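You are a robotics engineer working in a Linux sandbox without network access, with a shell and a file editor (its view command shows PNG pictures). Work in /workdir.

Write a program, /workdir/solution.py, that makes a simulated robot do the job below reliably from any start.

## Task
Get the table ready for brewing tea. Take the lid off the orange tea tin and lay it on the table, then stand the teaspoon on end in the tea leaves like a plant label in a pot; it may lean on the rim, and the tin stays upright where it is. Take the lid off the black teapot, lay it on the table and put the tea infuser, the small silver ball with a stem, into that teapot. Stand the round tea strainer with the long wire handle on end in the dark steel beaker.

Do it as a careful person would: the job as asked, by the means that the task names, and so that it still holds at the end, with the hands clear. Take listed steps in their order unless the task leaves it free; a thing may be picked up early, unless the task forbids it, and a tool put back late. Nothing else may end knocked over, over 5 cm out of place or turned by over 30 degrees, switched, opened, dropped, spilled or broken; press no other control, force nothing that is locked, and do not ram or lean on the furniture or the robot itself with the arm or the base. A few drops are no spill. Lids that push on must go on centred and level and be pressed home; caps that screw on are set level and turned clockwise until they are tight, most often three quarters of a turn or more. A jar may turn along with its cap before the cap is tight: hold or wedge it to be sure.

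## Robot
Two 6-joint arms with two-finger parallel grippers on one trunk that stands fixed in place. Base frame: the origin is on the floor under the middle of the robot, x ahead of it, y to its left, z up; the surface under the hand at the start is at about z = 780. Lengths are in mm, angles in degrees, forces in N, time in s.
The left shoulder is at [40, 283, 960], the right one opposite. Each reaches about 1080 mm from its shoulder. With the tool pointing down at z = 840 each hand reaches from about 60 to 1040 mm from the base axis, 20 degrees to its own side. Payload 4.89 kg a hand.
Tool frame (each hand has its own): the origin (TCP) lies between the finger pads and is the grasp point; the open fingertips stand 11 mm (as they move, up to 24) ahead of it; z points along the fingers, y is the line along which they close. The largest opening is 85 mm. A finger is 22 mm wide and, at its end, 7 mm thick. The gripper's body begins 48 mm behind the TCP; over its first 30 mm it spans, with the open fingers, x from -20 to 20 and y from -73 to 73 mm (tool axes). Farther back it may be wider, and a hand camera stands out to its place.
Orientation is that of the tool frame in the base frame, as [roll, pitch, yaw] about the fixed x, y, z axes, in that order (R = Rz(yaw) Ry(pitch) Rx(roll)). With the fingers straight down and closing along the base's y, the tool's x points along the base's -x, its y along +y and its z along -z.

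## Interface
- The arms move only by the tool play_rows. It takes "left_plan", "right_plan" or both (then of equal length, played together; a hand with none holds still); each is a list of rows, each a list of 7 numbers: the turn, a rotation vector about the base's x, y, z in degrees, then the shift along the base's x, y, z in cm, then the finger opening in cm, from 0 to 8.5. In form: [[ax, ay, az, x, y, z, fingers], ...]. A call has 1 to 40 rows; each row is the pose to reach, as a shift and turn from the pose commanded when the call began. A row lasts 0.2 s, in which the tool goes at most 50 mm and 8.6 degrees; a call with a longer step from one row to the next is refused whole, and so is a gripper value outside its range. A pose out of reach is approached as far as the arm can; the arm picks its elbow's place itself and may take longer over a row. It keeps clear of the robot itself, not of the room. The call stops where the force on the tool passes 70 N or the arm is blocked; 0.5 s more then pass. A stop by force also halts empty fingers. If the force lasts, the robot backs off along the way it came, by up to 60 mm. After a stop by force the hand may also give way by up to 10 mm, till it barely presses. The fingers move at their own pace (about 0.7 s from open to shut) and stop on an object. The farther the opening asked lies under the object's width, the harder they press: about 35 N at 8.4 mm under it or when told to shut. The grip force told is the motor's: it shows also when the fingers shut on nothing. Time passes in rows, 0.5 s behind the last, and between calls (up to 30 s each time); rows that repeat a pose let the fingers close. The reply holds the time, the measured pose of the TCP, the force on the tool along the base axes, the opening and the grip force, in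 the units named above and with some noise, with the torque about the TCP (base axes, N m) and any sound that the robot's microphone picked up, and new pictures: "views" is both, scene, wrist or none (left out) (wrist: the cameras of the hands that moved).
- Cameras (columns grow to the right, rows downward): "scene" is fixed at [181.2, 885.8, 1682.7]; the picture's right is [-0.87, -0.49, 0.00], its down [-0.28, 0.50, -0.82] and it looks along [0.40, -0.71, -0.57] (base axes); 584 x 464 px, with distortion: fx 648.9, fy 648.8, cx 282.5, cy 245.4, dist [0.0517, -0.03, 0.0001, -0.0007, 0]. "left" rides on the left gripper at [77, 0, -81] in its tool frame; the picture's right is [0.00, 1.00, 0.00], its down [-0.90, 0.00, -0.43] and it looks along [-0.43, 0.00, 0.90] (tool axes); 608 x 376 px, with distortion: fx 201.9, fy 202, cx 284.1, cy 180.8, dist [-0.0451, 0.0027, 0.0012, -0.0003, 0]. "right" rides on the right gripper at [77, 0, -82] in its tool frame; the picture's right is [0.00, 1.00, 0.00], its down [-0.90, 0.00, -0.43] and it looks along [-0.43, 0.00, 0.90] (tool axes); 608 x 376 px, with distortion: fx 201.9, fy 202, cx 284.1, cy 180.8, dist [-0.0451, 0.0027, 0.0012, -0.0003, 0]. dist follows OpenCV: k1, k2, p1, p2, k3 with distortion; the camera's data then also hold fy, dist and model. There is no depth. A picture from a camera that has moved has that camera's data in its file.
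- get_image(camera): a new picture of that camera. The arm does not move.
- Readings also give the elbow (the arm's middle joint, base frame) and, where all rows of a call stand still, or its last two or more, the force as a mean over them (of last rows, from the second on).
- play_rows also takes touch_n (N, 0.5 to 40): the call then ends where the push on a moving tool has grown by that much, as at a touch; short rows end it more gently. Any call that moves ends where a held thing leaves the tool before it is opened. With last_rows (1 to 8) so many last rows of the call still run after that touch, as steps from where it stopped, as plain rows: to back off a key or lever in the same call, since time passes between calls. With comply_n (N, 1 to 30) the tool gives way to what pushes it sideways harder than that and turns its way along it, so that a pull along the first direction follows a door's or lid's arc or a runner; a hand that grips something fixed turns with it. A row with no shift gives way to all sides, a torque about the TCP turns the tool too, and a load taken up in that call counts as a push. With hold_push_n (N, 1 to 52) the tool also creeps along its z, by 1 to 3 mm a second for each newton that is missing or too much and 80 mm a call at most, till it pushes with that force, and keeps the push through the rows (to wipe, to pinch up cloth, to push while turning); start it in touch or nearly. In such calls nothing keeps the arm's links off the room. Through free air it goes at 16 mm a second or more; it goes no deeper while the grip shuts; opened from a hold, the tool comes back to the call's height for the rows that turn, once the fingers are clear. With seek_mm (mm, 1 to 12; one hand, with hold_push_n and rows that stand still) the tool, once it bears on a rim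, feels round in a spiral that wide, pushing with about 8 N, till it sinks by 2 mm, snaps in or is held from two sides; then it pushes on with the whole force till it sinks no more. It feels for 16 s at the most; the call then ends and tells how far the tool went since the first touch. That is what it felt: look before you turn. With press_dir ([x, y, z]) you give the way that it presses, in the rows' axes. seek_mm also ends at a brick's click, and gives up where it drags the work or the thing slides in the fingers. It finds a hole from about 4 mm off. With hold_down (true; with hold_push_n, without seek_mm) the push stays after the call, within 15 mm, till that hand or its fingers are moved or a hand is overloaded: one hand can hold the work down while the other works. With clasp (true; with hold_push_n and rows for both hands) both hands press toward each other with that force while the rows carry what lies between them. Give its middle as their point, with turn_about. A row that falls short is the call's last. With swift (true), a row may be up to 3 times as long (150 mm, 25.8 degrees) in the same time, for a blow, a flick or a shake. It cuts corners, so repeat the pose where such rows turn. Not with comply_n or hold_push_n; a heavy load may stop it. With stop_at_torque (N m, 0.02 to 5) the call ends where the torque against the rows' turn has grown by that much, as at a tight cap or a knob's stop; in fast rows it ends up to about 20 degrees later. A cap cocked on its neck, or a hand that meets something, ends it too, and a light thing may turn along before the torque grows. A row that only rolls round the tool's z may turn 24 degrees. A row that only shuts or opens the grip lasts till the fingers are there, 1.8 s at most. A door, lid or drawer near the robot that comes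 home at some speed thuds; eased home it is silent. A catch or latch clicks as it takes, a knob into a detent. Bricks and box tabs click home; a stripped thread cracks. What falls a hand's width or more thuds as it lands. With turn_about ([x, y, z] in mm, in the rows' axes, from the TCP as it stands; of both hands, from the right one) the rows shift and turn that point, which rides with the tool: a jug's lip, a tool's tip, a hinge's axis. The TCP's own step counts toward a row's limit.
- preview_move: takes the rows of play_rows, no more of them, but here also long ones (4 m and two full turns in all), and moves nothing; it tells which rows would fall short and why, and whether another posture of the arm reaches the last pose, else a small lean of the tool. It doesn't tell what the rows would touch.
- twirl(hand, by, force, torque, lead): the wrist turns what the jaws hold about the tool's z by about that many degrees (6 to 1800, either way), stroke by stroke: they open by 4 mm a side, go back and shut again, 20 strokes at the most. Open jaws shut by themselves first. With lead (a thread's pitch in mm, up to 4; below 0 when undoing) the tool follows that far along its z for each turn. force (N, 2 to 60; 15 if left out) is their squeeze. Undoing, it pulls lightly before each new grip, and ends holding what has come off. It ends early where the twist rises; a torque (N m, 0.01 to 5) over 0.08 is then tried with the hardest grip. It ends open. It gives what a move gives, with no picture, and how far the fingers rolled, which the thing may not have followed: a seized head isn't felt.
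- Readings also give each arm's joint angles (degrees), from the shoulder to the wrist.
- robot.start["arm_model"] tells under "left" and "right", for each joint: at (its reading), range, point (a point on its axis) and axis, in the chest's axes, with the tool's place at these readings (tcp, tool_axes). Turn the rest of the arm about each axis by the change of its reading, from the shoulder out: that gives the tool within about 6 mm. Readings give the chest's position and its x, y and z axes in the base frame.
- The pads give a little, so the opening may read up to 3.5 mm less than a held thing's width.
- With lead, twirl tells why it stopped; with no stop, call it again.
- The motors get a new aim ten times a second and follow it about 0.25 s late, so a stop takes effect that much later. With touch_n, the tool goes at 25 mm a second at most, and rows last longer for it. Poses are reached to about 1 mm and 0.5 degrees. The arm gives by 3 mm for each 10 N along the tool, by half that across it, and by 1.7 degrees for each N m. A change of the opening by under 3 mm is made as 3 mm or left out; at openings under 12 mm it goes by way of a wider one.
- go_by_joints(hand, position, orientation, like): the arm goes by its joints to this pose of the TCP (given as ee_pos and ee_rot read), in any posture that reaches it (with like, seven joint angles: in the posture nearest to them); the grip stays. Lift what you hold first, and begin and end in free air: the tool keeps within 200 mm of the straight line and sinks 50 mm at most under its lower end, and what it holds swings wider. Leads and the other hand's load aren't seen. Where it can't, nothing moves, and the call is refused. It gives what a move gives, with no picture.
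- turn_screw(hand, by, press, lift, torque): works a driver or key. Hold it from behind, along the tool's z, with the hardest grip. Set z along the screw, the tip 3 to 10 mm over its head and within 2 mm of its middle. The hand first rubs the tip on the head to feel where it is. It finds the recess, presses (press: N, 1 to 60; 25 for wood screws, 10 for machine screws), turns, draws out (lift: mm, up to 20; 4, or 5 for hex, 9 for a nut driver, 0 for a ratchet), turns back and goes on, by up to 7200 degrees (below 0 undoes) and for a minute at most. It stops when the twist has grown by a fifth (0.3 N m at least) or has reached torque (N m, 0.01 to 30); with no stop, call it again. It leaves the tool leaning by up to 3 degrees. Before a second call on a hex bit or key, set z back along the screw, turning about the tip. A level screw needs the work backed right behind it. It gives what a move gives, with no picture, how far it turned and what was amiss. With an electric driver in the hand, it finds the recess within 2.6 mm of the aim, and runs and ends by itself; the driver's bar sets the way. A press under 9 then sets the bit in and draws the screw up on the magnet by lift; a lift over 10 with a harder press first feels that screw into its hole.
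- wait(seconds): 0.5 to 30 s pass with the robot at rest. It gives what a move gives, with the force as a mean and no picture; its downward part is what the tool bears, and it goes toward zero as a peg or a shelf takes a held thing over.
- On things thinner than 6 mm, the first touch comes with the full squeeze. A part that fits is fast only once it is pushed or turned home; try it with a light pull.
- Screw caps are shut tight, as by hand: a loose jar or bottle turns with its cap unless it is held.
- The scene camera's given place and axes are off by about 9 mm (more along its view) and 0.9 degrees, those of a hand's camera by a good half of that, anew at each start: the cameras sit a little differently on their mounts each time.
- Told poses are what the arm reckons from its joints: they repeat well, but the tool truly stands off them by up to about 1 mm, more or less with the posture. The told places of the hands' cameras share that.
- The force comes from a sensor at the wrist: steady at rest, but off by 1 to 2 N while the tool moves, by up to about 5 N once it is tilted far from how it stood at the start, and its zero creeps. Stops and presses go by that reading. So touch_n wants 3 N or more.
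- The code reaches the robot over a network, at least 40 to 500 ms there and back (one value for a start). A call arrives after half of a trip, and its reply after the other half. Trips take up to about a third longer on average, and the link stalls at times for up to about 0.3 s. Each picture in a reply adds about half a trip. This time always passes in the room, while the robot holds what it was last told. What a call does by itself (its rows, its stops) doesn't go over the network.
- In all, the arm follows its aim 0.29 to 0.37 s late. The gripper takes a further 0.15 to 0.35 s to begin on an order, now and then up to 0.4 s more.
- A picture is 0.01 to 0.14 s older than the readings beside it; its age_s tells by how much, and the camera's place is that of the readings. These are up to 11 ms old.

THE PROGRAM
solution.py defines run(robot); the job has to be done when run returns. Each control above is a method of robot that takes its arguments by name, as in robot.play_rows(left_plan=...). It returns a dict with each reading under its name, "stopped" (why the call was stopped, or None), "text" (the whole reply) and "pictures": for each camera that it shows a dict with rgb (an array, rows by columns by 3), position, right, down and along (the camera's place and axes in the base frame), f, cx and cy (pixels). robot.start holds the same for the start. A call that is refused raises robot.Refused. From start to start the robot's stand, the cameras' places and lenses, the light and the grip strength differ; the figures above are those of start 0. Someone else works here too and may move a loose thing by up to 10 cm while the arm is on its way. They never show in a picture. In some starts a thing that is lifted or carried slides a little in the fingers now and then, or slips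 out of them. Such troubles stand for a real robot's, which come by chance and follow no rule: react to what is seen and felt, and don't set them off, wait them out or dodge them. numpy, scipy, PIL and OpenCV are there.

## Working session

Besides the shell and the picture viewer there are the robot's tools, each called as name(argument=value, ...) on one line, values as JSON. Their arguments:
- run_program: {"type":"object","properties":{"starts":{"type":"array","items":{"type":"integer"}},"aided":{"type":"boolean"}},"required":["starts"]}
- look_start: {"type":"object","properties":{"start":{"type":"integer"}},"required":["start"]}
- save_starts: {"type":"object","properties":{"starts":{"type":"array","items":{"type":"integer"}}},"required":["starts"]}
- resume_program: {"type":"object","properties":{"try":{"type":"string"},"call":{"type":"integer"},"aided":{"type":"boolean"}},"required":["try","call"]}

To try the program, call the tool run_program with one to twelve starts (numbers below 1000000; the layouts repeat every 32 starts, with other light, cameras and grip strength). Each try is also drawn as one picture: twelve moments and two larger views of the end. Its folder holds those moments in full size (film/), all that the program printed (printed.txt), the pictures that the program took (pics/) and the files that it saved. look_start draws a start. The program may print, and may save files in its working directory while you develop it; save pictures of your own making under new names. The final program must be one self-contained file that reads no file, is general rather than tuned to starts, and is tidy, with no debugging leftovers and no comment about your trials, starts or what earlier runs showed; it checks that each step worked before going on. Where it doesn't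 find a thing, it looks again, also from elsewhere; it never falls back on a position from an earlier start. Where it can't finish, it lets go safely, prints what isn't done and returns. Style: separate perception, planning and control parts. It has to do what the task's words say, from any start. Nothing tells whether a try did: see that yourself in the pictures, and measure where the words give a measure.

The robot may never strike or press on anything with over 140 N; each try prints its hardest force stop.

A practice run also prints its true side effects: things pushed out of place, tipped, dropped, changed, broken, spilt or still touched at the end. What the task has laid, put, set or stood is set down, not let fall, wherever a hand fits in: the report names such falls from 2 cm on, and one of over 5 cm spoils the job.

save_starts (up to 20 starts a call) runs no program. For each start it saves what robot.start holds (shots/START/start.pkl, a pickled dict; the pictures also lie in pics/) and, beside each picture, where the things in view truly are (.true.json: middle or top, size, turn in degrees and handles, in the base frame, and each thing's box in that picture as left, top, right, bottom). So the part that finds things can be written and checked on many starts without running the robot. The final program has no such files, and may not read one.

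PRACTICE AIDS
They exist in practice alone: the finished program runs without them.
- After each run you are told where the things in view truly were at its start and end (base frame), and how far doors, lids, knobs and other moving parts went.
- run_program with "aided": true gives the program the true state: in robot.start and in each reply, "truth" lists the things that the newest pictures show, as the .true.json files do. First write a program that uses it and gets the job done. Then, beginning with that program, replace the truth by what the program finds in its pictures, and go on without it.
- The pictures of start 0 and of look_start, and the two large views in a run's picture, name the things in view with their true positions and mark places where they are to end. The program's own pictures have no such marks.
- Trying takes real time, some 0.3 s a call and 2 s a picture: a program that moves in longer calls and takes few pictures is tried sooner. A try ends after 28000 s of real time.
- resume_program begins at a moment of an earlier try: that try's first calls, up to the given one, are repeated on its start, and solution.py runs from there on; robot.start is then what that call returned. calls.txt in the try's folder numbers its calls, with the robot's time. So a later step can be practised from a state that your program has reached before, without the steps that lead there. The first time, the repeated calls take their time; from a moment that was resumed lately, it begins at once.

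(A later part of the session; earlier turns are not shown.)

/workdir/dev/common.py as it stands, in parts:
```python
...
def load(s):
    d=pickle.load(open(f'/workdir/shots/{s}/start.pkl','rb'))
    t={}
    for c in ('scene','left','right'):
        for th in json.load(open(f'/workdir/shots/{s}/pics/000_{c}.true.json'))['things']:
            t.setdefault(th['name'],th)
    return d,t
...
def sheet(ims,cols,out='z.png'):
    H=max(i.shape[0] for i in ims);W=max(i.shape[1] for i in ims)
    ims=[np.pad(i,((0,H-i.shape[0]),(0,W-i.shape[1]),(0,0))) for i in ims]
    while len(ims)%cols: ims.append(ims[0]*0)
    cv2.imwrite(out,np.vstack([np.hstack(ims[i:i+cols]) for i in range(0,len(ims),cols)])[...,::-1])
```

```bash
cd /workdir; for s in 1 2 4 5 8 11 19 22; do echo "=== $s"; grep -v "in hand" runs/011_start$s/printed.txt | cut -c1-250 | head -22; done
```

```text
=== 1
['beaker', 'infuser', 'spoon', 'strainer', 'teapot', 'teapot lid', 'tin', 'tin lid']
tin grips right [ 0.74  0.   -0.67] left [-0.  0. -1.] [ 1. -0. -0.]
  hold stop False
  hold 73.7
  lid stop False [-0.3  0.1 -0.4]
  lid 81.6
  set tin lid True [-0.3  0.3 -0.5]
  laid {'name': 'lid', 'centre': [920.0, 150.0, 789.0], 'size': [82.0, 82.0, 18.0], 'yaw': -90.0, 'tilt': 0, 'foot_top_z': [780.0, 798.0]}
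  down spoon left [ 0.57 -0.   -0.82] True [ 0.1  0.3 -1.2]
  grip spoon 8.4 [-0.2 -0.5  1.6]
  plant [ 0.78 -0.29 -0.55] [767. 155. 898.]
  plant stop True [ 0.4 -0.7 -1.2]
  spoon {'name': 'teaspoon', 'centre': [780.0, 145.0, 855.0], 'size': [140.0, 29.0, 14.0], 'yaw': 34.0, 'tilt': 93, 'foot_top_z': [784.0, 926.0], 'handles': [[779.0, 144.0, 874.0]]}
  down teapot lid right [ 0.  0. -1.] False [ 1.9  0.1 -2.1]
  grip teapot lid 18.0 [ 0.2 -0.4  0.5]
  set teapot lid True [ 2.4 -0.3  0.1]
  laid {'name': 'teapot lid', 'centre': [872.0, -49.0, 798.0], 'size': [77.0, 77.0, 36.0], 'yaw': -90.0, 'tilt': 0, 'foot_top_z': [780.0, 816.0], 'handles': [[872.0, -49.0, 812.0]]}
  down infuser right [ 0.  0. -1.] False [-0.4  0.4 -0.3]
  grip infuser 16.1 [0.3 0.  1.3]
  infuser stop True [-0.4  0.7 -1.2]
  infuser {'name': 'tea infuser', 'centre': [729.0, -149.0, 842.0], 'size': [42.0, 42.0, 110.0], 'yaw': -84.0, 'tilt': 0, 'foot_top_z': [787.0, 897.0]}
  down strainer left [-0.5  -0.   -0.87] False [0.1 0.1 0.2]
=== 2
['beaker', 'infuser', 'spoon', 'strainer', 'teapot', 'teapot lid', 'tin', 'tin lid']
tin grips right [ 0.74  0.   -0.67] left [-0.  0. -1.] [ 1. -0. -0.]
  hold stop False
  hold 73.6
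  lid stop False [-0.5  0.1  0.1]
  lid 81.7
  set tin lid True [-0.5  0.2  0. ]
  laid {'name': 'lid', 'centre': [889.0, 390.0, 789.0], 'size': [82.0, 82.0, 18.0], 'yaw': -90.0, 'tilt': 0, 'foot_top_z': [780.0, 798.0]}
  down spoon left [ 0.57 -0.   -0.82] True [ 1.   0.2 -0.7]
  grip spoon 8.5 [0.7 0.1 0.5]
  plant [ 0.79 -0.28 -0.55] [816. 155. 898.]
  plant stop True [-1.3 -0.3  0.2]
  spoon {'name': 'teaspoon', 'centre': [827.0, 142.0, 855.0], 'size': [140.0, 29.0, 14.0], 'yaw': 27.0, 'tilt': 95, 'foot_top_z': [784.0, 926.0], 'handles': [[825.0, 141.0, 874.0]]}
  down teapot lid right [ 0.  0. -1.] False [ 0.3 -0.1 -0.6]
  grip teapot lid 17.9 [0.  1.2 0.5]
  set teapot lid True [ 0.1  0.1 -0.2]
  laid {'name': 'teapot lid', 'centre': [920.0, -250.0, 798.0], 'size': [77.0, 77.0, 36.0], 'yaw': -90.0, 'tilt': 0, 'foot_top_z': [780.0, 816.0], 'handles': [[920.0, -250.0, 812.0]]}
  down infuser right [ 0.  0. -1.] False [ 0.4  0.1 -0.1]
  grip infuser 16.1 [-0.3  1.1  1.3]
  infuser stop True [ 0.9 -0.  -0.2]
  infuser {'name': 'tea infuser', 'centre': [781.0, -150.0, 842.0], 'size': [42.0, 42.0, 110.0], 'yaw': -90.0, 'tilt': 0, 'foot_top_z': [787.0, 897.0]}
  down strainer left [-0.5  -0.   -0.87] False [ 0.5 -0.3 -0.8]
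=== 4
['beaker', 'infuser', 'spoon', 'strainer', 'teapot', 'teapot lid', 'tin', 'tin lid']
tin grips right [ 0.74  0.   -0.67] left [-0.  0. -1.] [ 1. -0. -0.]
  hold stop False
  hold 73.5
  lid stop False [ 0.1 -0.2 -0.1]
  lid 81.6
  set tin lid True [-0.4  0.1 -0.3]
  laid {'name': 'lid', 'centre': [920.0, 150.0, 789.0], 'size': [82.0, 82.0, 18.0], 'yaw': -90.0, 'tilt': 0, 'foot_top_z': [780.0, 798.0]}
   MOVED tin inspect tin 13 {'name': 'tea tin', 'centre': [784.0, 138.0, 836.0], 'size': [74.0, 74.0, 113.0], 'yaw': -75.0, 'tilt': 0, 'foot_top_z': [780.0, 893.0]} tcp [808. 150. 995.]
  down spoon left [ 0.57 -0.   -0.82] True [ 0.4 -0.1 -1.1]
  grip spoon 8.4 [-1.2  0.6  0. ]
  plant [ 0.77 -0.31 -0.55] [771. 144. 899.]
  plant stop True [-0.5  0.4 -0.5]
  spoon {'name': 'teaspoon', 'centre': [782.0, 135.0, 855.0], 'size': [140.0, 29.0, 14.0], 'yaw': 10.0, 'tilt': 96, 'foot_top_z': [784.0, 925.0], 'handles': [[780.0, 135.0, 874.0]]}
  down teapot lid right [ 0.  0. -1.] False [ 4.5  0.8 -4.8]
  grip teapot lid 17.7 [0.7 1.5 2.6]
  set teapot lid True [ 5.1  0.4 -0.4]
  laid {'name': 'teapot lid', 'centre': [874.0, -250.0, 798.0], 'size': [77.0, 77.0, 36.0], 'yaw': -90.0, 'tilt': 0, 'foot_top_z': [780.0, 816.0], 'handles': [[874.0, -250.0, 812.0]]}
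  down infuser right [ 0.  0. -1.] False [-0.1  0.2 -0.3]
  grip infuser 15.9 [ 1.2  1.1 -0.4]
  infuser stop True [ 0.   0.5 -0. ]
  infuser {'name': 'tea infuser', 'centre': [730.0, -150.0, 842.0], 'size': [42.0, 42.0, 110.0], 'yaw': -90.0, 'tilt': 0, 'foot_top_z': [787.0, 897.0]}
=== 5
['beaker', 'infuser', 'spoon', 'strainer', 'teapot', 'teapot lid', 'tin', 'tin lid']
tin grips right [ 0.74  0.   -0.67] left [-0.  0. -1.] [ 1. -0. -0.]
  hold stop False
  hold 73.5
  lid stop False [ 0.1 -0.1  0.1]
  lid 81.7
  set tin lid True [-0.3  0.2 -0.1]
  laid {'name': 'lid', 'centre': [890.0, 391.0, 789.0], 'size': [82.0, 82.0, 18.0], 'yaw': -90.0, 'tilt': 0, 'foot_top_z': [780.0, 798.0]}
  down spoon left [ 0.57 -0.   -0.82] True [ 0.6 -0.1 -0.3]
   MOVED spoon at spoon 74 {'name': 'teaspoon', 'centre': [726.0, 146.0, 787.0], 'size': [140.0, 29.0, 14.0], 'yaw': 86.0, 'tilt': 0, 'foot_top_z': [780.0, 794.0], 'handles': [[725.0, 127.0, 787.0]]} tcp [660. 135. 807.]
  down spoon left [ 0.57 -0.   -0.82] True [ 0.  -0.1 -0.4]
  grip spoon 8.4 [ 0.9 -0.7  0.4]
  plant [ 0.79 -0.28 -0.55] [816. 156. 899.]
  plant stop False [-0.3  0.1 -2.6]
  spoon {'name': 'teaspoon', 'centre': [829.0, 151.0, 859.0], 'size': [140.0, 29.0, 14.0], 'yaw': 16.0, 'tilt': 93, 'foot_top_z': [789.0, 930.0], 'handles': [[828.0, 151.0, 879.0]]}
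   MOVED tin inspect tin 4 {'name': 'tea tin', 'centre': [826.0, 153.0, 836.0], 'size': [74.0, 74.0, 113.0], 'yaw': -88.0, 'tilt': 0, 'foot_top_z': [780.0, 893.0]} tcp [857. 151. 995.]
  down teapot lid right [ 0.  0. -1.] False [ 0.2 -0.2  0.5]
  grip teapot lid 18.1 [-0.1 -0.3  0.9]
  set teapot lid True [ 0.5  0.  -0.1]
  laid {'name': 'teapot lid', 'centre': [920.0, -250.0, 798.0], 'size': [77.0, 77.0, 36.0], 'yaw': -90.0, 'tilt': 0, 'foot_top_z': [780.0, 816.0], 'handles': [[920.0, -250.0, 812.0]]}
  down infuser right [ 0.  0. -1.] False [-0.3 -0.2  0.3]
  grip infuser 16.0 [-0.8 -0.6  0.9]
=== 8
['beaker', 'infuser', 'spoon', 'strainer', 'teapot', 'teapot lid', 'tin', 'tin lid']
tin grips right [ 0.74  0.   -0.67] left [-0.  0. -1.] [ 1. -0. -0.]
  hold stop False
  hold 73.5
  lid stop False [-0.1  0.3 -0.2]
  lid 81.5
TROUBLE open_tin the left hand stopped on its way: stopped in row 15 (left hand): the held thing left the tool; the commanded pose is now the measured one
left [882.3 327.2 911.3] 43.2
right [811.8 149.8 830.1] 73.5
    {'name': 'tea tin', 'centre': [830.0, 150.0, 836.0], 'size': [74.0, 74.0, 113.0], 'yaw': -90.0, 'tilt': 0, 'foot_top_z': [780.0, 893.0]}
    {'name': 'lid', 'centre': [881.0, 316.0, 789.0], 'size': [82.0, 82.0, 18.0], 'yaw': 162.0, 'tilt': 0, 'foot_top_z': [780.0, 798.0]}
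    {'name': 'teaspoon', 'centre': [660.0, 180.0, 787.0], 'size': [140.0, 29.0, 14.0], 'yaw': 90.0, 'tilt': 0, 'foot_top_z': [780.0, 794.0], 'handles': [[660.0, 161.0, 787.0]]}
    {'name': 'tea strainer', 'centre': [580.0, 20.0, 804.0], 'size': [184.0, 65.0, 47.0], 'yaw': 0.0, 'tilt': 0, 'foot_top_z': [780.0, 827.0], 'handles': [[540.0, 20.0, 794.0]]}
    {'name': 'steel beaker', 'centre': [750.0, 300.0, 833.0], 'size': [77.0, 75.0, 105.0], 'yaw': -90.0, 'tilt': 0, 'foot_top_z': [780.0, 885.0]}
    {'name': 'teapot lid', 'centre': [780.0, -150.0, 896.0], 'size': [77.0, 77.0, 36.0], 'yaw': -90.0, 'tilt': 0, 'foot_top_z': [878.0, 914.0], 'handles': [[780.0, -150.0, 910.0]]}
    {'name': 'tea infuser', 'centre': [600.0, -150.0, 835.0], 'size': [42.0, 42.0, 110.0], 'yaw': -90.0, 'tilt': 0, 'foot_top_z': [780.0, 890.0]}
    {'name': 'dark teapot', 'centre': [780.0, -147.0, 833.0], 'size': [227.0, 126.0, 107.0], 'yaw': -90.0, 'tilt': 0, 'foot_top_z': [780.0, 887.0], 'handles': [[780.0, -255.0, 841.0]]}
=== 11
['beaker', 'infuser', 'spoon', 'strainer', 'teapot', 'teapot lid', 'tin', 'tin lid']
tin grips right [ 0.74  0.   -0.67] left [-0.  0. -1.] [ 1. -0. -0.]
  hold stop False
  hold 73.5
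  lid stop False [-0.3 -0.2 -0.3]
  lid 81.5
  set tin lid True [-0.4  0.1 -0.5]
  laid {'name': 'lid', 'centre': [890.0, 390.0, 789.0], 'size': [82.0, 82.0, 18.0], 'yaw': -90.0, 'tilt': 0, 'foot_top_z': [780.0, 798.0]}
  down spoon left [ 0.57 -0.   -0.82] True [ 0.2 -0.1 -1.2]
  grip spoon 8.5 [0.1 4.  0.9]
  plant [ 0.79 -0.28 -0.55] [817. 155. 898.]
  plant stop True [-0.2  0.4 -1.3]
  spoon {'name': 'teaspoon', 'centre': [831.0, 146.0, 856.0], 'size': [140.0, 29.0, 14.0], 'yaw': 27.0, 'tilt': 94, 'foot_top_z': [785.0, 927.0], 'handles': [[829.0, 145.0, 875.0]]}
  down teapot lid right [ 0.  0. -1.] False [ 0.5  0.  -0.6]
  grip teapot lid 18.0 [0.2 0.6 0.5]
  set teapot lid True [-0.3 -0.4 -0.3]
  laid {'name': 'teapot lid', 'centre': [920.0, -251.0, 798.0], 'size': [77.0, 77.0, 36.0], 'yaw': -90.0, 'tilt': 0, 'foot_top_z': [780.0, 816.0], 'handles': [[920.0, -251.0, 812.0]]}
  down infuser right [ 0.  0. -1.] False [ 0.7 -0.2  0.1]
  grip infuser 16.0 [ 0.4 -0.3  0.1]
  infuser stop True [0.9 0.4 0. ]
  infuser {'name': 'tea infuser', 'centre': [780.0, -150.0, 842.0], 'size': [42.0, 42.0, 110.0], 'yaw': -90.0, 'tilt': 0, 'foot_top_z': [787.0, 897.0]}
   MOVED strainer hover strainer 54 {'name': 'tea strainer', 'centre': [626.0, 48.0, 804.0], 'size': [184.0, 65.0, 47.0], 'yaw': 2.0, 'tilt': 3, 'foot_top_z': [778.0, 829.0], 'handles': [[586.0, 46.0, 794.0]]} tcp [633.  20. 869.]
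=== 19
['beaker', 'infuser', 'spoon', 'strainer', 'teapot', 'teapot lid', 'tin', 'tin lid']
tin grips right [ 0.74  0.   -0.67] left [-0.  0. -1.] [ 1. -0. -0.]
  hold stop False
  hold 73.7
  lid stop False [0.  0.  0.1]
  lid 81.6
  set tin lid True [ 0.5  0.2 -0.4]
  laid {'name': 'lid', 'centre': [890.0, 390.0, 789.0], 'size': [82.0, 82.0, 18.0], 'yaw': -90.0, 'tilt': 0, 'foot_top_z': [780.0, 798.0]}
  down spoon left [ 0.57 -0.   -0.82] True [ 0.2  0.4 -0.3]
  grip spoon 8.4 [ 0.4 -0.1 -0.2]
  plant [ 0.79 -0.28 -0.55] [816. 155. 899.]
  plant stop True [-1.  -0.4  0.6]
  spoon {'name': 'teaspoon', 'centre': [840.0, 143.0, 856.0], 'size': [140.0, 29.0, 14.0], 'yaw': 122.0, 'tilt': 85, 'foot_top_z': [785.0, 927.0], 'handles': [[841.0, 141.0, 875.0]]}
  down teapot lid right [ 0.  0. -1.] False [ 0.5  0.2 -0.3]
  grip teapot lid 18.0 [ 0.6 -0.5  0. ]
  set teapot lid True [ 0.5  0.4 -0.7]
  laid {'name': 'teapot lid', 'centre': [921.0, -250.0, 798.0], 'size': [77.0, 77.0, 36.0], 'yaw': -90.0, 'tilt': 0, 'foot_top_z': [780.0, 816.0], 'handles': [[921.0, -250.0, 812.0]]}
  down infuser right [ 0.  0. -1.] False [-0.3  0.   0.1]
  grip infuser 16.1 [ 0.6 -0.4  0.1]
  infuser stop True [ 0.2 -0.1  0.3]
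  infuser {'name': 'tea infuser', 'centre': [780.0, -150.0, 842.0], 'size': [42.0, 42.0, 110.0], 'yaw': -90.0, 'tilt': 0, 'foot_top_z': [787.0, 897.0]}
  down strainer left [-0.5  -0.   -0.87] False [0.9 0.  0.3]
=== 22
['beaker', 'infuser', 'spoon', 'strainer', 'teapot', 'teapot lid', 'tin', 'tin lid']
tin grips right [ 0.74  0.   -0.67] left [-0.  0. -1.] [ 1. -0. -0.]
  hold stop False
  hold 73.6
  lid stop False [ 0.1  0.  -0.1]
  lid 81.6
  set tin lid True [ 0.   0.4 -0.1]
  laid {'name': 'lid', 'centre': [890.0, 391.0, 789.0], 'size': [82.0, 82.0, 18.0], 'yaw': -90.0, 'tilt': 0, 'foot_top_z': [780.0, 798.0]}
  down spoon left [ 0.57 -0.   -0.82] True [-0.2 -0.4 -0.7]
  grip spoon 8.3 [0.1 0.4 0.6]
  plant [ 0.79 -0.28 -0.55] [816. 155. 899.]
  plant stop True [-0.3  0.1 -0.8]
  spoon {'name': 'teaspoon', 'centre': [829.0, 153.0, 856.0], 'size': [140.0, 29.0, 14.0], 'yaw': -37.0, 'tilt': 97, 'foot_top_z': [785.0, 926.0], 'handles': [[827.0, 155.0, 875.0]]}
  down teapot lid right [ 0.  0. -1.] False [ 0.2  0.3 -0.1]
  grip teapot lid 18.0 [ 0.1 -0.1  0.6]
  set teapot lid True [ 0.4  0.5 -0.1]
  laid {'name': 'teapot lid', 'centre': [920.0, -249.0, 798.0], 'size': [77.0, 77.0, 36.0], 'yaw': -90.0, 'tilt': 0, 'foot_top_z': [780.0, 816.0], 'handles': [[920.0, -249.0, 812.0]]}
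  down infuser right [ 0.  0. -1.] False [ 0.3 -0.6  0.3]
  grip infuser 16.0 [ 0.3 -0.2  1.9]
  infuser stop True [0.6 0.1 0.3]
  infuser {'name': 'tea infuser', 'centre': [779.0, -150.0, 842.0], 'size': [42.0, 42.0, 110.0], 'yaw': -90.0, 'tilt': 0, 'foot_top_z': [787.0, 897.0]}
  down strainer left [-0.5  -0.   -0.87] False [ 0.5 -0.5 -0.4]
```

```bash
cd /workdir; for s in 1 2 4 5 8 11 19 22; do echo "=== $s"; grep "in hand" runs/011_start$s/printed.txt | cut -c1-150 | head -6; done; cat runs/011_start8/calls.txt | tail -12 | cut -c1-400
```

```text
=== 1
   lifted tin lid: tin lid in hand [ 0. -0.  6.] yaw -90.0 tilt 0 w 81.6 tcp [780. 150. 943.]
   over spot tin lid: tin lid in hand [0. 0. 6.] yaw -90.0 tilt 0 w 81.6 tcp [920. 150. 830.]
   lifted spoon: spoon in hand [26. -0. 41.] yaw 90.0 tilt 0 w 8.4 tcp [610. 135. 856.]
   over tin: spoon in hand [25. -1. 41.] yaw -21.0 tilt 92 w 8.4 tcp [ 767.  155. 1033.]
   in tin: spoon in hand [25.  0. 41.] yaw -20.0 tilt 92 w 8.4 tcp [767. 155. 988.]
   planted: spoon in hand [25. -0. 41.] yaw -15.0 tilt 91 w 8.4 tcp [767. 155. 897.]
=== 2
   lifted tin lid: tin lid in hand [1. 0. 6.] yaw -90.0 tilt 0 w 81.7 tcp [829. 150. 943.]
   over spot tin lid: tin lid in hand [0. 0. 6.] yaw -90.0 tilt 0 w 81.7 tcp [889. 390. 830.]
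   lifted spoon: spoon in hand [25. -1. 42.] yaw 90.0 tilt 0 w 8.5 tcp [660. 135. 857.]
   over tin: spoon in hand [26. -1. 42.] yaw -20.0 tilt 92 w 8.5 tcp [ 815.  154. 1033.]
   in tin: spoon in hand [26. -1. 42.] yaw -19.0 tilt 92 w 8.5 tcp [815. 155. 988.]
   planted: spoon in hand [26. -1. 42.] yaw -19.0 tilt 91 w 8.5 tcp [815. 155. 898.]
=== 4
   lifted tin lid: tin lid in hand [-0.  1.  6.] yaw -90.0 tilt 0 w 81.6 tcp [780. 151. 943.]
   over spot tin lid: tin lid in hand [-0.  0.  6.] yaw -90.0 tilt 0 w 81.6 tcp [920. 150. 830.]
   lifted spoon: spoon in hand [26. -0. 42.] yaw 90.0 tilt 0 w 8.4 tcp [610. 135. 857.]
   over tin: spoon in hand [26. -1. 42.] yaw -16.0 tilt 92 w 8.4 tcp [ 770.  144. 1034.]
   in tin: spoon in hand [26. -0. 42.] yaw -16.0 tilt 92 w 8.4 tcp [770. 144. 989.]
   planted: spoon in hand [26. -1. 42.] yaw -14.0 tilt 92 w 8.4 tcp [770. 144. 898.]
=== 5
   lifted tin lid: tin lid in hand [-0. -1.  6.] yaw -90.0 tilt 0 w 81.7 tcp [830. 150. 943.]
   over spot tin lid: tin lid in hand [-0. -1.  7.] yaw -90.0 tilt 0 w 81.7 tcp [890. 390. 830.]
   lifted spoon: spoon in hand [25.  0. 42.] yaw 86.0 tilt 0 w 8.4 tcp [723. 101. 857.]
   over tin: spoon in hand [25.  1. 44.] yaw -9.0 tilt 93 w 8.4 tcp [ 815.  157. 1034.]
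   in tin: spoon in hand [25.  1. 44.] yaw -9.0 tilt 93 w 8.4 tcp [815. 156. 989.]
   planted: spoon in hand [21.  1. 40.] yaw -11.0 tilt 93 w 8.0 tcp [815. 156. 896.]
=== 8
   lifted tin lid: tin lid in hand [-0.  0.  6.] yaw -90.0 tilt 0 w 81.5 tcp [830. 150. 943.]
   trouble: tin lid in hand [ 11.   1. 122.] yaw 162.0 tilt 0 w 43.2 tcp [882. 327. 911.]
=== 11
   lifted tin lid: tin lid in hand [ 0. -0.  6.] yaw -90.0 tilt 0 w 81.5 tcp [830. 150. 943.]
   over spot tin lid: tin lid in hand [1. 0. 5.] yaw -90.0 tilt 0 w 81.5 tcp [889. 390. 830.]
   lifted spoon: spoon in hand [26. -0. 41.] yaw 90.0 tilt 0 w 8.5 tcp [660. 135. 856.]
   over tin: spoon in hand [24. -0. 42.] yaw -16.0 tilt 92 w 8.5 tcp [ 817.  155. 1034.]
   in tin: spoon in hand [24. -0. 42.] yaw -15.0 tilt 92 w 8.5 tcp [817. 155. 988.]
   planted: spoon in hand [25.  0. 41.] yaw -13.0 tilt 92 w 8.5 tcp [817. 155. 897.]
=== 19
   lifted tin lid: tin lid in hand [0. 0. 6.] yaw -90.0 tilt 0 w 81.6 tcp [830. 150. 942.]
   over spot tin lid: tin lid in hand [-0.  0.  6.] yaw -90.0 tilt 0 w 81.6 tcp [890. 390. 830.]
   lifted spoon: spoon in hand [26.  1. 43.] yaw 89.0 tilt 2 w 8.4 tcp [659. 135. 857.]
   over tin: spoon in hand [27.  0. 44.] yaw 21.0 tilt 91 w 8.4 tcp [ 815.  155. 1034.]
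   in tin: spoon in hand [26.  0. 43.] yaw 21.0 tilt 91 w 8.4 tcp [816. 155. 989.]
   planted: spoon in hand [26.  0. 42.] yaw 25.0 tilt 91 w 8.4 tcp [815. 154. 899.]
=== 22
   lifted tin lid: tin lid in hand [0. 0. 5.] yaw -90.0 tilt 0 w 81.6 tcp [830. 150. 942.]
   over spot tin lid: tin lid in hand [ 0. -1.  7.] yaw -90.0 tilt 0 w 81.6 tcp [890. 390. 831.]
   lifted spoon: spoon in hand [26.  0. 42.] yaw 90.0 tilt 1 w 8.3 tcp [660. 135. 857.]
   over tin: spoon in hand [25.  1. 41.] yaw 1.0 tilt 92 w 8.3 tcp [ 816.  154. 1033.]
   in tin: spoon in hand [25.  1. 41.] yaw 1.0 tilt 92 w 8.3 tcp [816. 155. 989.]
   planted: spoon in hand [25.  1. 42.] yaw 2.0 tilt 92 w 8.3 tcp [816. 155. 898.]
32 62.6 s play_rows
33 63.0 s get_image
34 65.9 s play_rows
35 68.1 s play_rows
36 70.0 s play_rows
37 70.3 s get_image
38 76.2 s play_rows
39 80.0 s play_rows
40 80.4 s get_image
41 81.0 s get_image
42 84.0 s wait
43 84.5 s get_image
```

View /workdir/runs/011_start4/film.png

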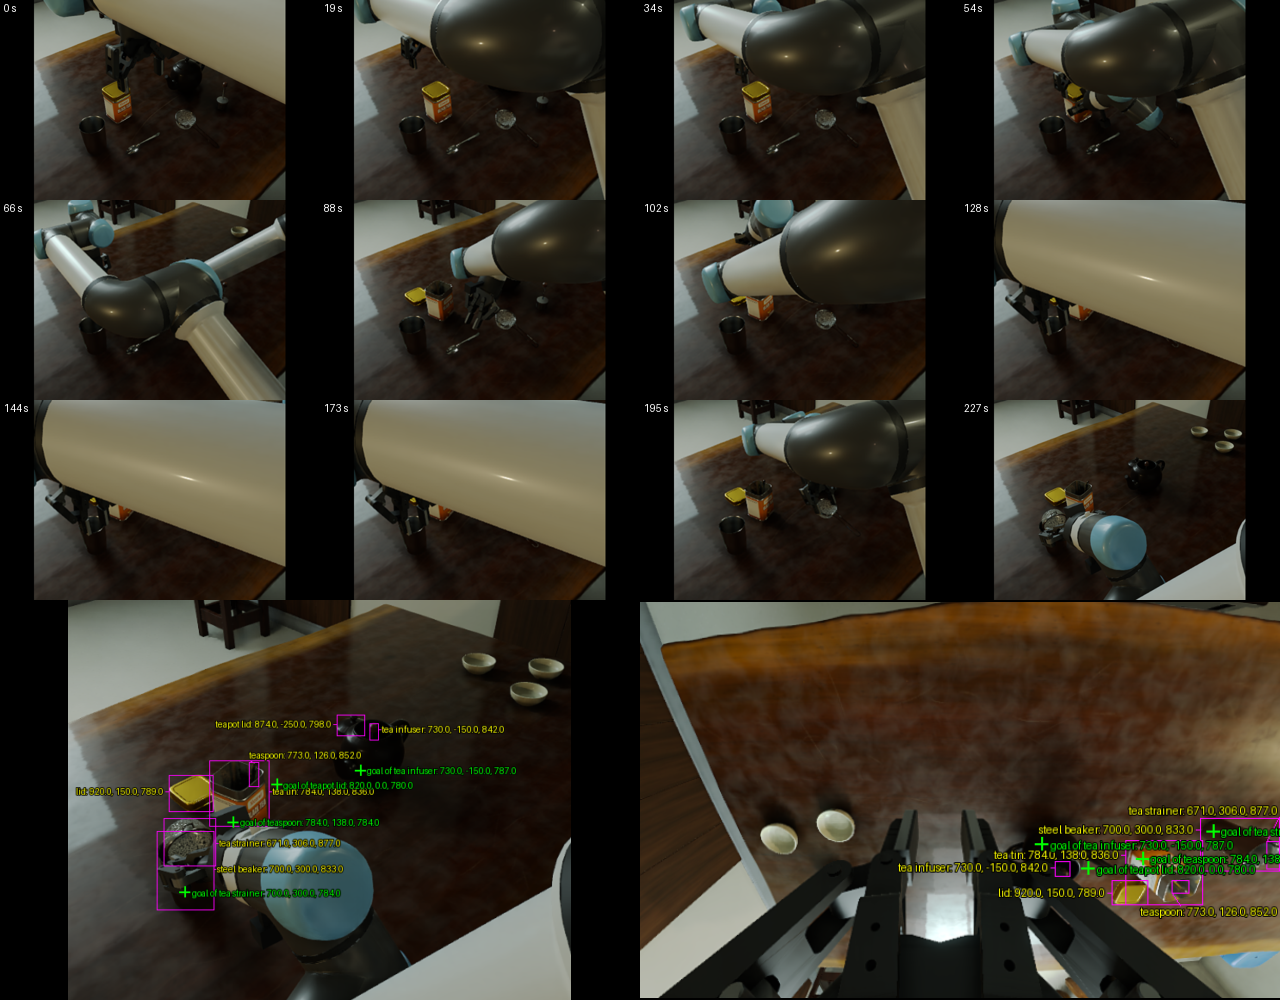

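```bash
cd /workdir; ls runs/011_start4 | head -80 | tr '\n' ' '; python3 - <<'E'
import pickle,glob,numpy as np
np.set_printoptions(suppress=True,precision=1,linewidth=200)
for f in sorted(glob.glob('runs/011_start4/d*.pkl'))[:24]:
    d=pickle.load(open(f,'rb')); t=d['truth'].get('tin',{})
    print(f[-8:],d['hand'],d['tag'],t.get('centre'),t.get('yaw'),'tea tin' in d['seen'],'L',d['tool']['left'][0],'R',d['tool']['right'][0],d['tool']['right'][2])
E
sed -n 30,50p runs/011_start4/calls.txt
```

```text
calls.txt d000.pkl d001.pkl d002.pkl d003.pkl d004.pkl d005.pkl d006.pkl d007.pkl d008.pkl d009.pkl d010.pkl d011.pkl d012.pkl d013.pkl d014.pkl d015.pkl d016.pkl d017.pkl d018.pkl d019.pkl d020.pkl d021.pkl d022.pkl d023.pkl d024.pkl d025.pkl d026.pkl d027.pkl d028.pkl d029.pkl d030.pkl d031.pkl d032.pkl d033.pkl d034.pkl d035.pkl d036.pkl d037.pkl d038.pkl d039.pkl d040.pkl d041.pkl d042.pkl d043.pkl d044.pkl d045.pkl d046.pkl d047.pkl d048.pkl d049.pkl d050.pkl film film.png pics printed.txt solution.py d000.pkl right survey0 [780.0, 150.0, 836.0] -90.0 True L [ 470.4  399.6 1119.9] R [ 540.1 -200.2 1080.7] 85.2
d001.pkl right survey1 [780.0, 150.0, 836.0] -90.0 True L [ 470.4  399.6 1119.9] R [ 760.3 -180.2 1029.5] 85.2
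d002.pkl right survey2 [780.0, 150.0, 836.0] -90.0 True L [ 470.4  399.6 1119.9] R [ 679.8 -199.8 1039.9] 85.2
d003.pkl right survey3 [780.0, 150.0, 836.0] -90.0 True L [ 470.4  399.6 1119.9] R [ 640.4 -200.1 1029.9] 85.2
d004.pkl left survey0 [780.0, 150.0, 836.0] -90.0 True L [ 539.8  199.5 1079.7] R [ 469.8 -399.6 1119.2] 85.2
d005.pkl left survey1 [780.0, 150.0, 836.0] -90.0 True L [ 760.3  180.1 1029.7] R [ 469.8 -399.6 1119.2] 85.2
d006.pkl left survey2 [780.0, 150.0, 836.0] -90.0 True L [ 680.4  200.  1039.9] R [ 469.8 -399.6 1119.2] 85.2
d007.pkl left survey3 [780.0, 150.0, 836.0] -90.0 True L [ 639.9  200.2 1030.5] R [ 469.8 -399.6 1119.2] 85.2
d008.pkl left inspect tin lid [780.0, 150.0, 836.0] -90.0 True L [806.9 150.3 998.8] R [ 469.8 -399.6 1119.2] 85.2
d009.pkl left hover lid [780.0, 150.0, 836.0] -90.0 True L [780.  149.7 948.1] R [ 469.8 -399.6 1119.2] 85.2
d010.pkl right before hold [780.0, 150.0, 836.0] -90.0 True L [780.  149.7 948.1] R [706.4 149.7 880.2] 85.2
d011.pkl left held tin [780.0, 150.0, 836.0] -90.0 True L [780.  149.7 948.1] R [762.2 150.2 829.7] 85.2
d012.pkl left near lid [780.0, 150.0, 836.0] -90.0 True L [780.4 150.  917.2] R [762.3 150.4 829.7] 73.5
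d013.pkl left at lid [780.0, 150.0, 836.0] -90.0 True L [780.1 149.8 892.6] R [762.3 150.4 829.7] 73.5
d014.pkl left lifted tin lid [780.0, 150.0, 837.0] -90.0 True L [780.2 150.7 943.1] R [762.3 150.4 829.7] 73.5
d015.pkl left over spot tin lid [780.0, 150.0, 837.0] -90.0 True L [920.1 150.4 830.4] R [762.3 150.4 829.7] 73.5
d016.pkl left laid tin lid [780.0, 150.0, 837.0] -90.0 True L [920.1 150.6 854.6] R [762.3 150.4 829.7] 73.5
d017.pkl left inspect tin [784.0, 138.0, 836.0] -75.0 True L [807.9 149.7 995.1] R [ 474.1 -399.5 1115.8] 84.9
d018.pkl left inspect spoon [784.0, 138.0, 836.0] -75.0 True L [638.  180.2 887.5] R [ 474.1 -399.5 1115.8] 84.9
d019.pkl left hover spoon [784.0, 138.0, 836.0] -75.0 True L [610.1 134.5 856.9] R [ 474.1 -399.5 1115.8] 84.9
d020.pkl left at spoon [784.0, 138.0, 836.0] -75.0 True L [610.6 134.5 806.3] R [ 474.1 -399.5 1115.8] 84.9
d021.pkl left lifted spoon [784.0, 138.0, 836.0] -75.0 True L [610.3 134.8 856.7] R [ 474.1 -399.5 1115.8] 84.9
d022.pkl left over tin [784.0, 138.0, 836.0] -75.0 True L [ 770.5  144.3 1033.7] R [ 474.1 -399.5 1115.8] 84.9
d023.pkl left in tin [784.0, 138.0, 836.0] -75.0 True L [770.5 144.1 988.9] R [ 474.1 -399.5 1115.8] 84.9
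30 48.9 s get_image
31 51.2 s play_rows
32 51.4 s get_image
33 53.8 s play_rows
34 55.7 s play_rows
35 57.3 s play_rows
36 57.4 s get_image
37 59.6 s play_rows
38 59.7 s get_image
39 62.6 s play_rows
40 64.3 s play_rows
41 65.7 s play_rows
42 65.7 s get_image
43 67.5 s play_rows
44 69.9 s play_rows
45 75.0 s play_rows
46 80.2 s play_rows
47 81.8 s play_rows
48 81.9 s get_image
49 84.2 s play_rows
50 84.3 s get_image
```

```bash
cd /workdir/dev; cat > data.py <<'E'
import pickle,glob,numpy as np,cv2
def runpics(run):
    out=[]
    for f in sorted(glob.glob(f'/workdir/runs/{run}/d[0-9]*.pkl')):
        d=pickle.load(open(f,'rb')); d['rgb']=cv2.imdecode(np.frombuffer(d.pop('png'),np.uint8),1); d['file']=f
        for k in ('position','right','down','along','dist'): d[k]=np.array(d[k],float)
        out.append(d)
    return out
RUNS=['010_start3']+[f'011_start{s}' for s in (1,2,4,5,8,11,19,22)]
def label(im,t):
    im=im.copy(); cv2.putText(im,t,(4,14),0,0.45,(255,255,0),1); return im
E
python3 - <<'E'
from data import *; from common import *
ims=[]
for r in RUNS:
    P=runpics(r); ims.append(label(gam(P[4]['rgb'],0.7),r+' '+P[4]['tag']))
sheet(ims,3)
print({k:v for k,v in P[4].items() if k not in('rgb','truth')})
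E
```

```text
{'position': array([ 463.8,  200.7, 1161.4]), 'right': array([8.e-04, 1.e+00, 5.e-04]), 'down': array([ 9.027e-01, -9.000e-04,  4.303e-01]), 'along': array([ 0.4303,  0.    , -0.9027]), 'f': 201.9, 'cx': 284.1, 'cy': 180.8, 'fy': 202.0, 'dist': array([-0.0451,  0.0027,  0.0012, -0.0003,  0.    ]), 'model': 'radial', 'age_s': 0.078, 'tag': 'survey0', 'hand': 'left', 'seen': ['tea strainer', 'beaker', 'tea tin', 'teaspoon', 'tea tin', 'teapot lid', 'slab table guest end', 'tea infuser', 'steel beaker', 'lid'], 'tool': {'left': (array([ 540.3,  200.1, 1079.8]), array([[-1.00000000e+00, -1.22463934e-16, -4.27481508e-19],
       [-1.22464680e-16,  9.99993908e-01,  3.49065142e-03],
       [ 0.00000000e+00,  3.49065142e-03, -9.99993908e-01]]), 85.2, array([10. ,  3.3, 95.9, 99.1, 90.2, 10.1])), 'right': (array([ 470.1, -399.7, 1119.8]), array([[-0.99998477, -0.00177272,  0.00522675],
       [-0.0017453 ,  0.99998472,  0.00524509],
       [-0.00523596,  0.00523589, -0.99997258]]), 85.2, array([-16.4, -14.3, 105.8,  91.7,  89.7, -16.5]))}, 'holding': None, 'file': '/workdir/runs/011_start22/d004.pkl'}
```

View /workdir/dev/z.png

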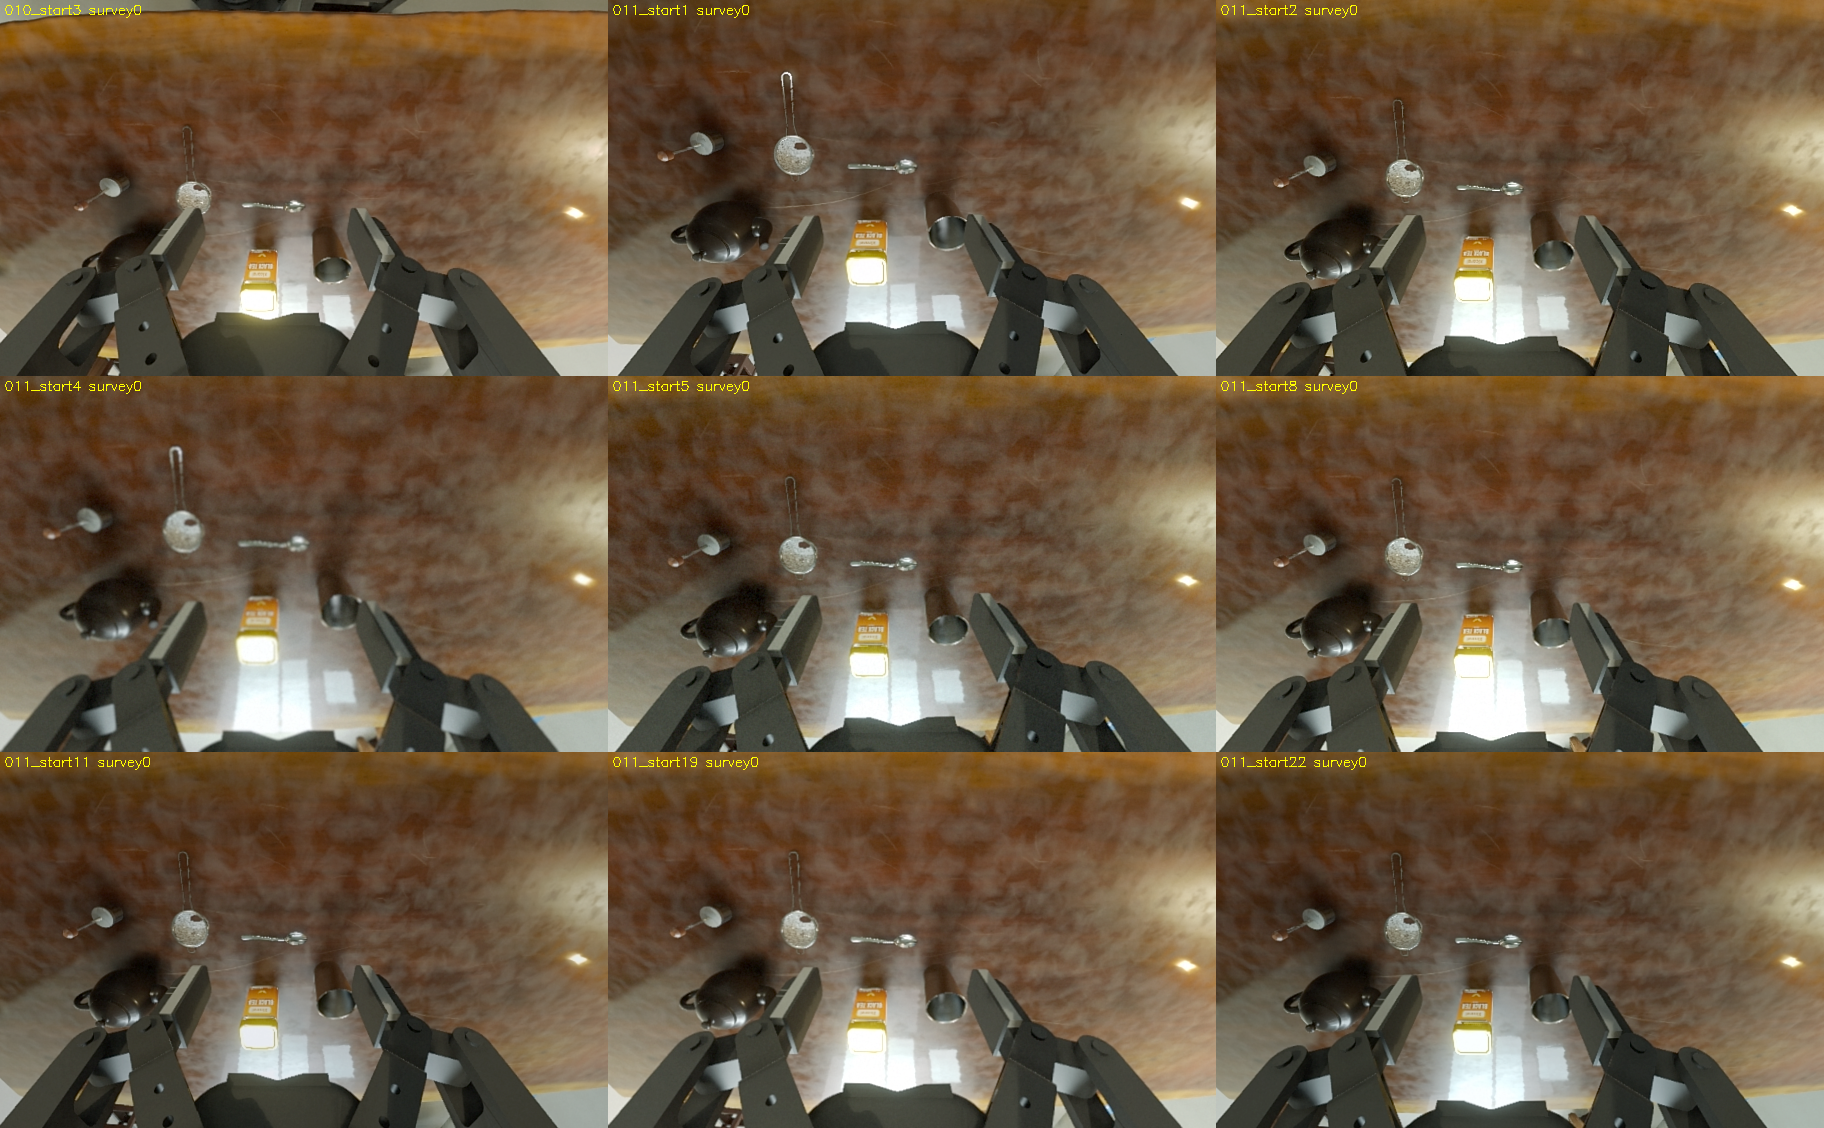

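```bash
cd /workdir/dev; python3 - <<'E'
from data import *; from common import *
P=runpics('011_start5')
ims=[label(gam(p['rgb'],0.7),f"{i} {p['hand']} {p['tag']}") for i,p in enumerate(P)]
sheet(ims[:12],3,'m0.png'); sheet(ims[12:27],3,'m1.png'); sheet(ims[27:42],3,'m2.png'); sheet(ims[42:],3,'m3.png')
E
```

```text
(no output)
```

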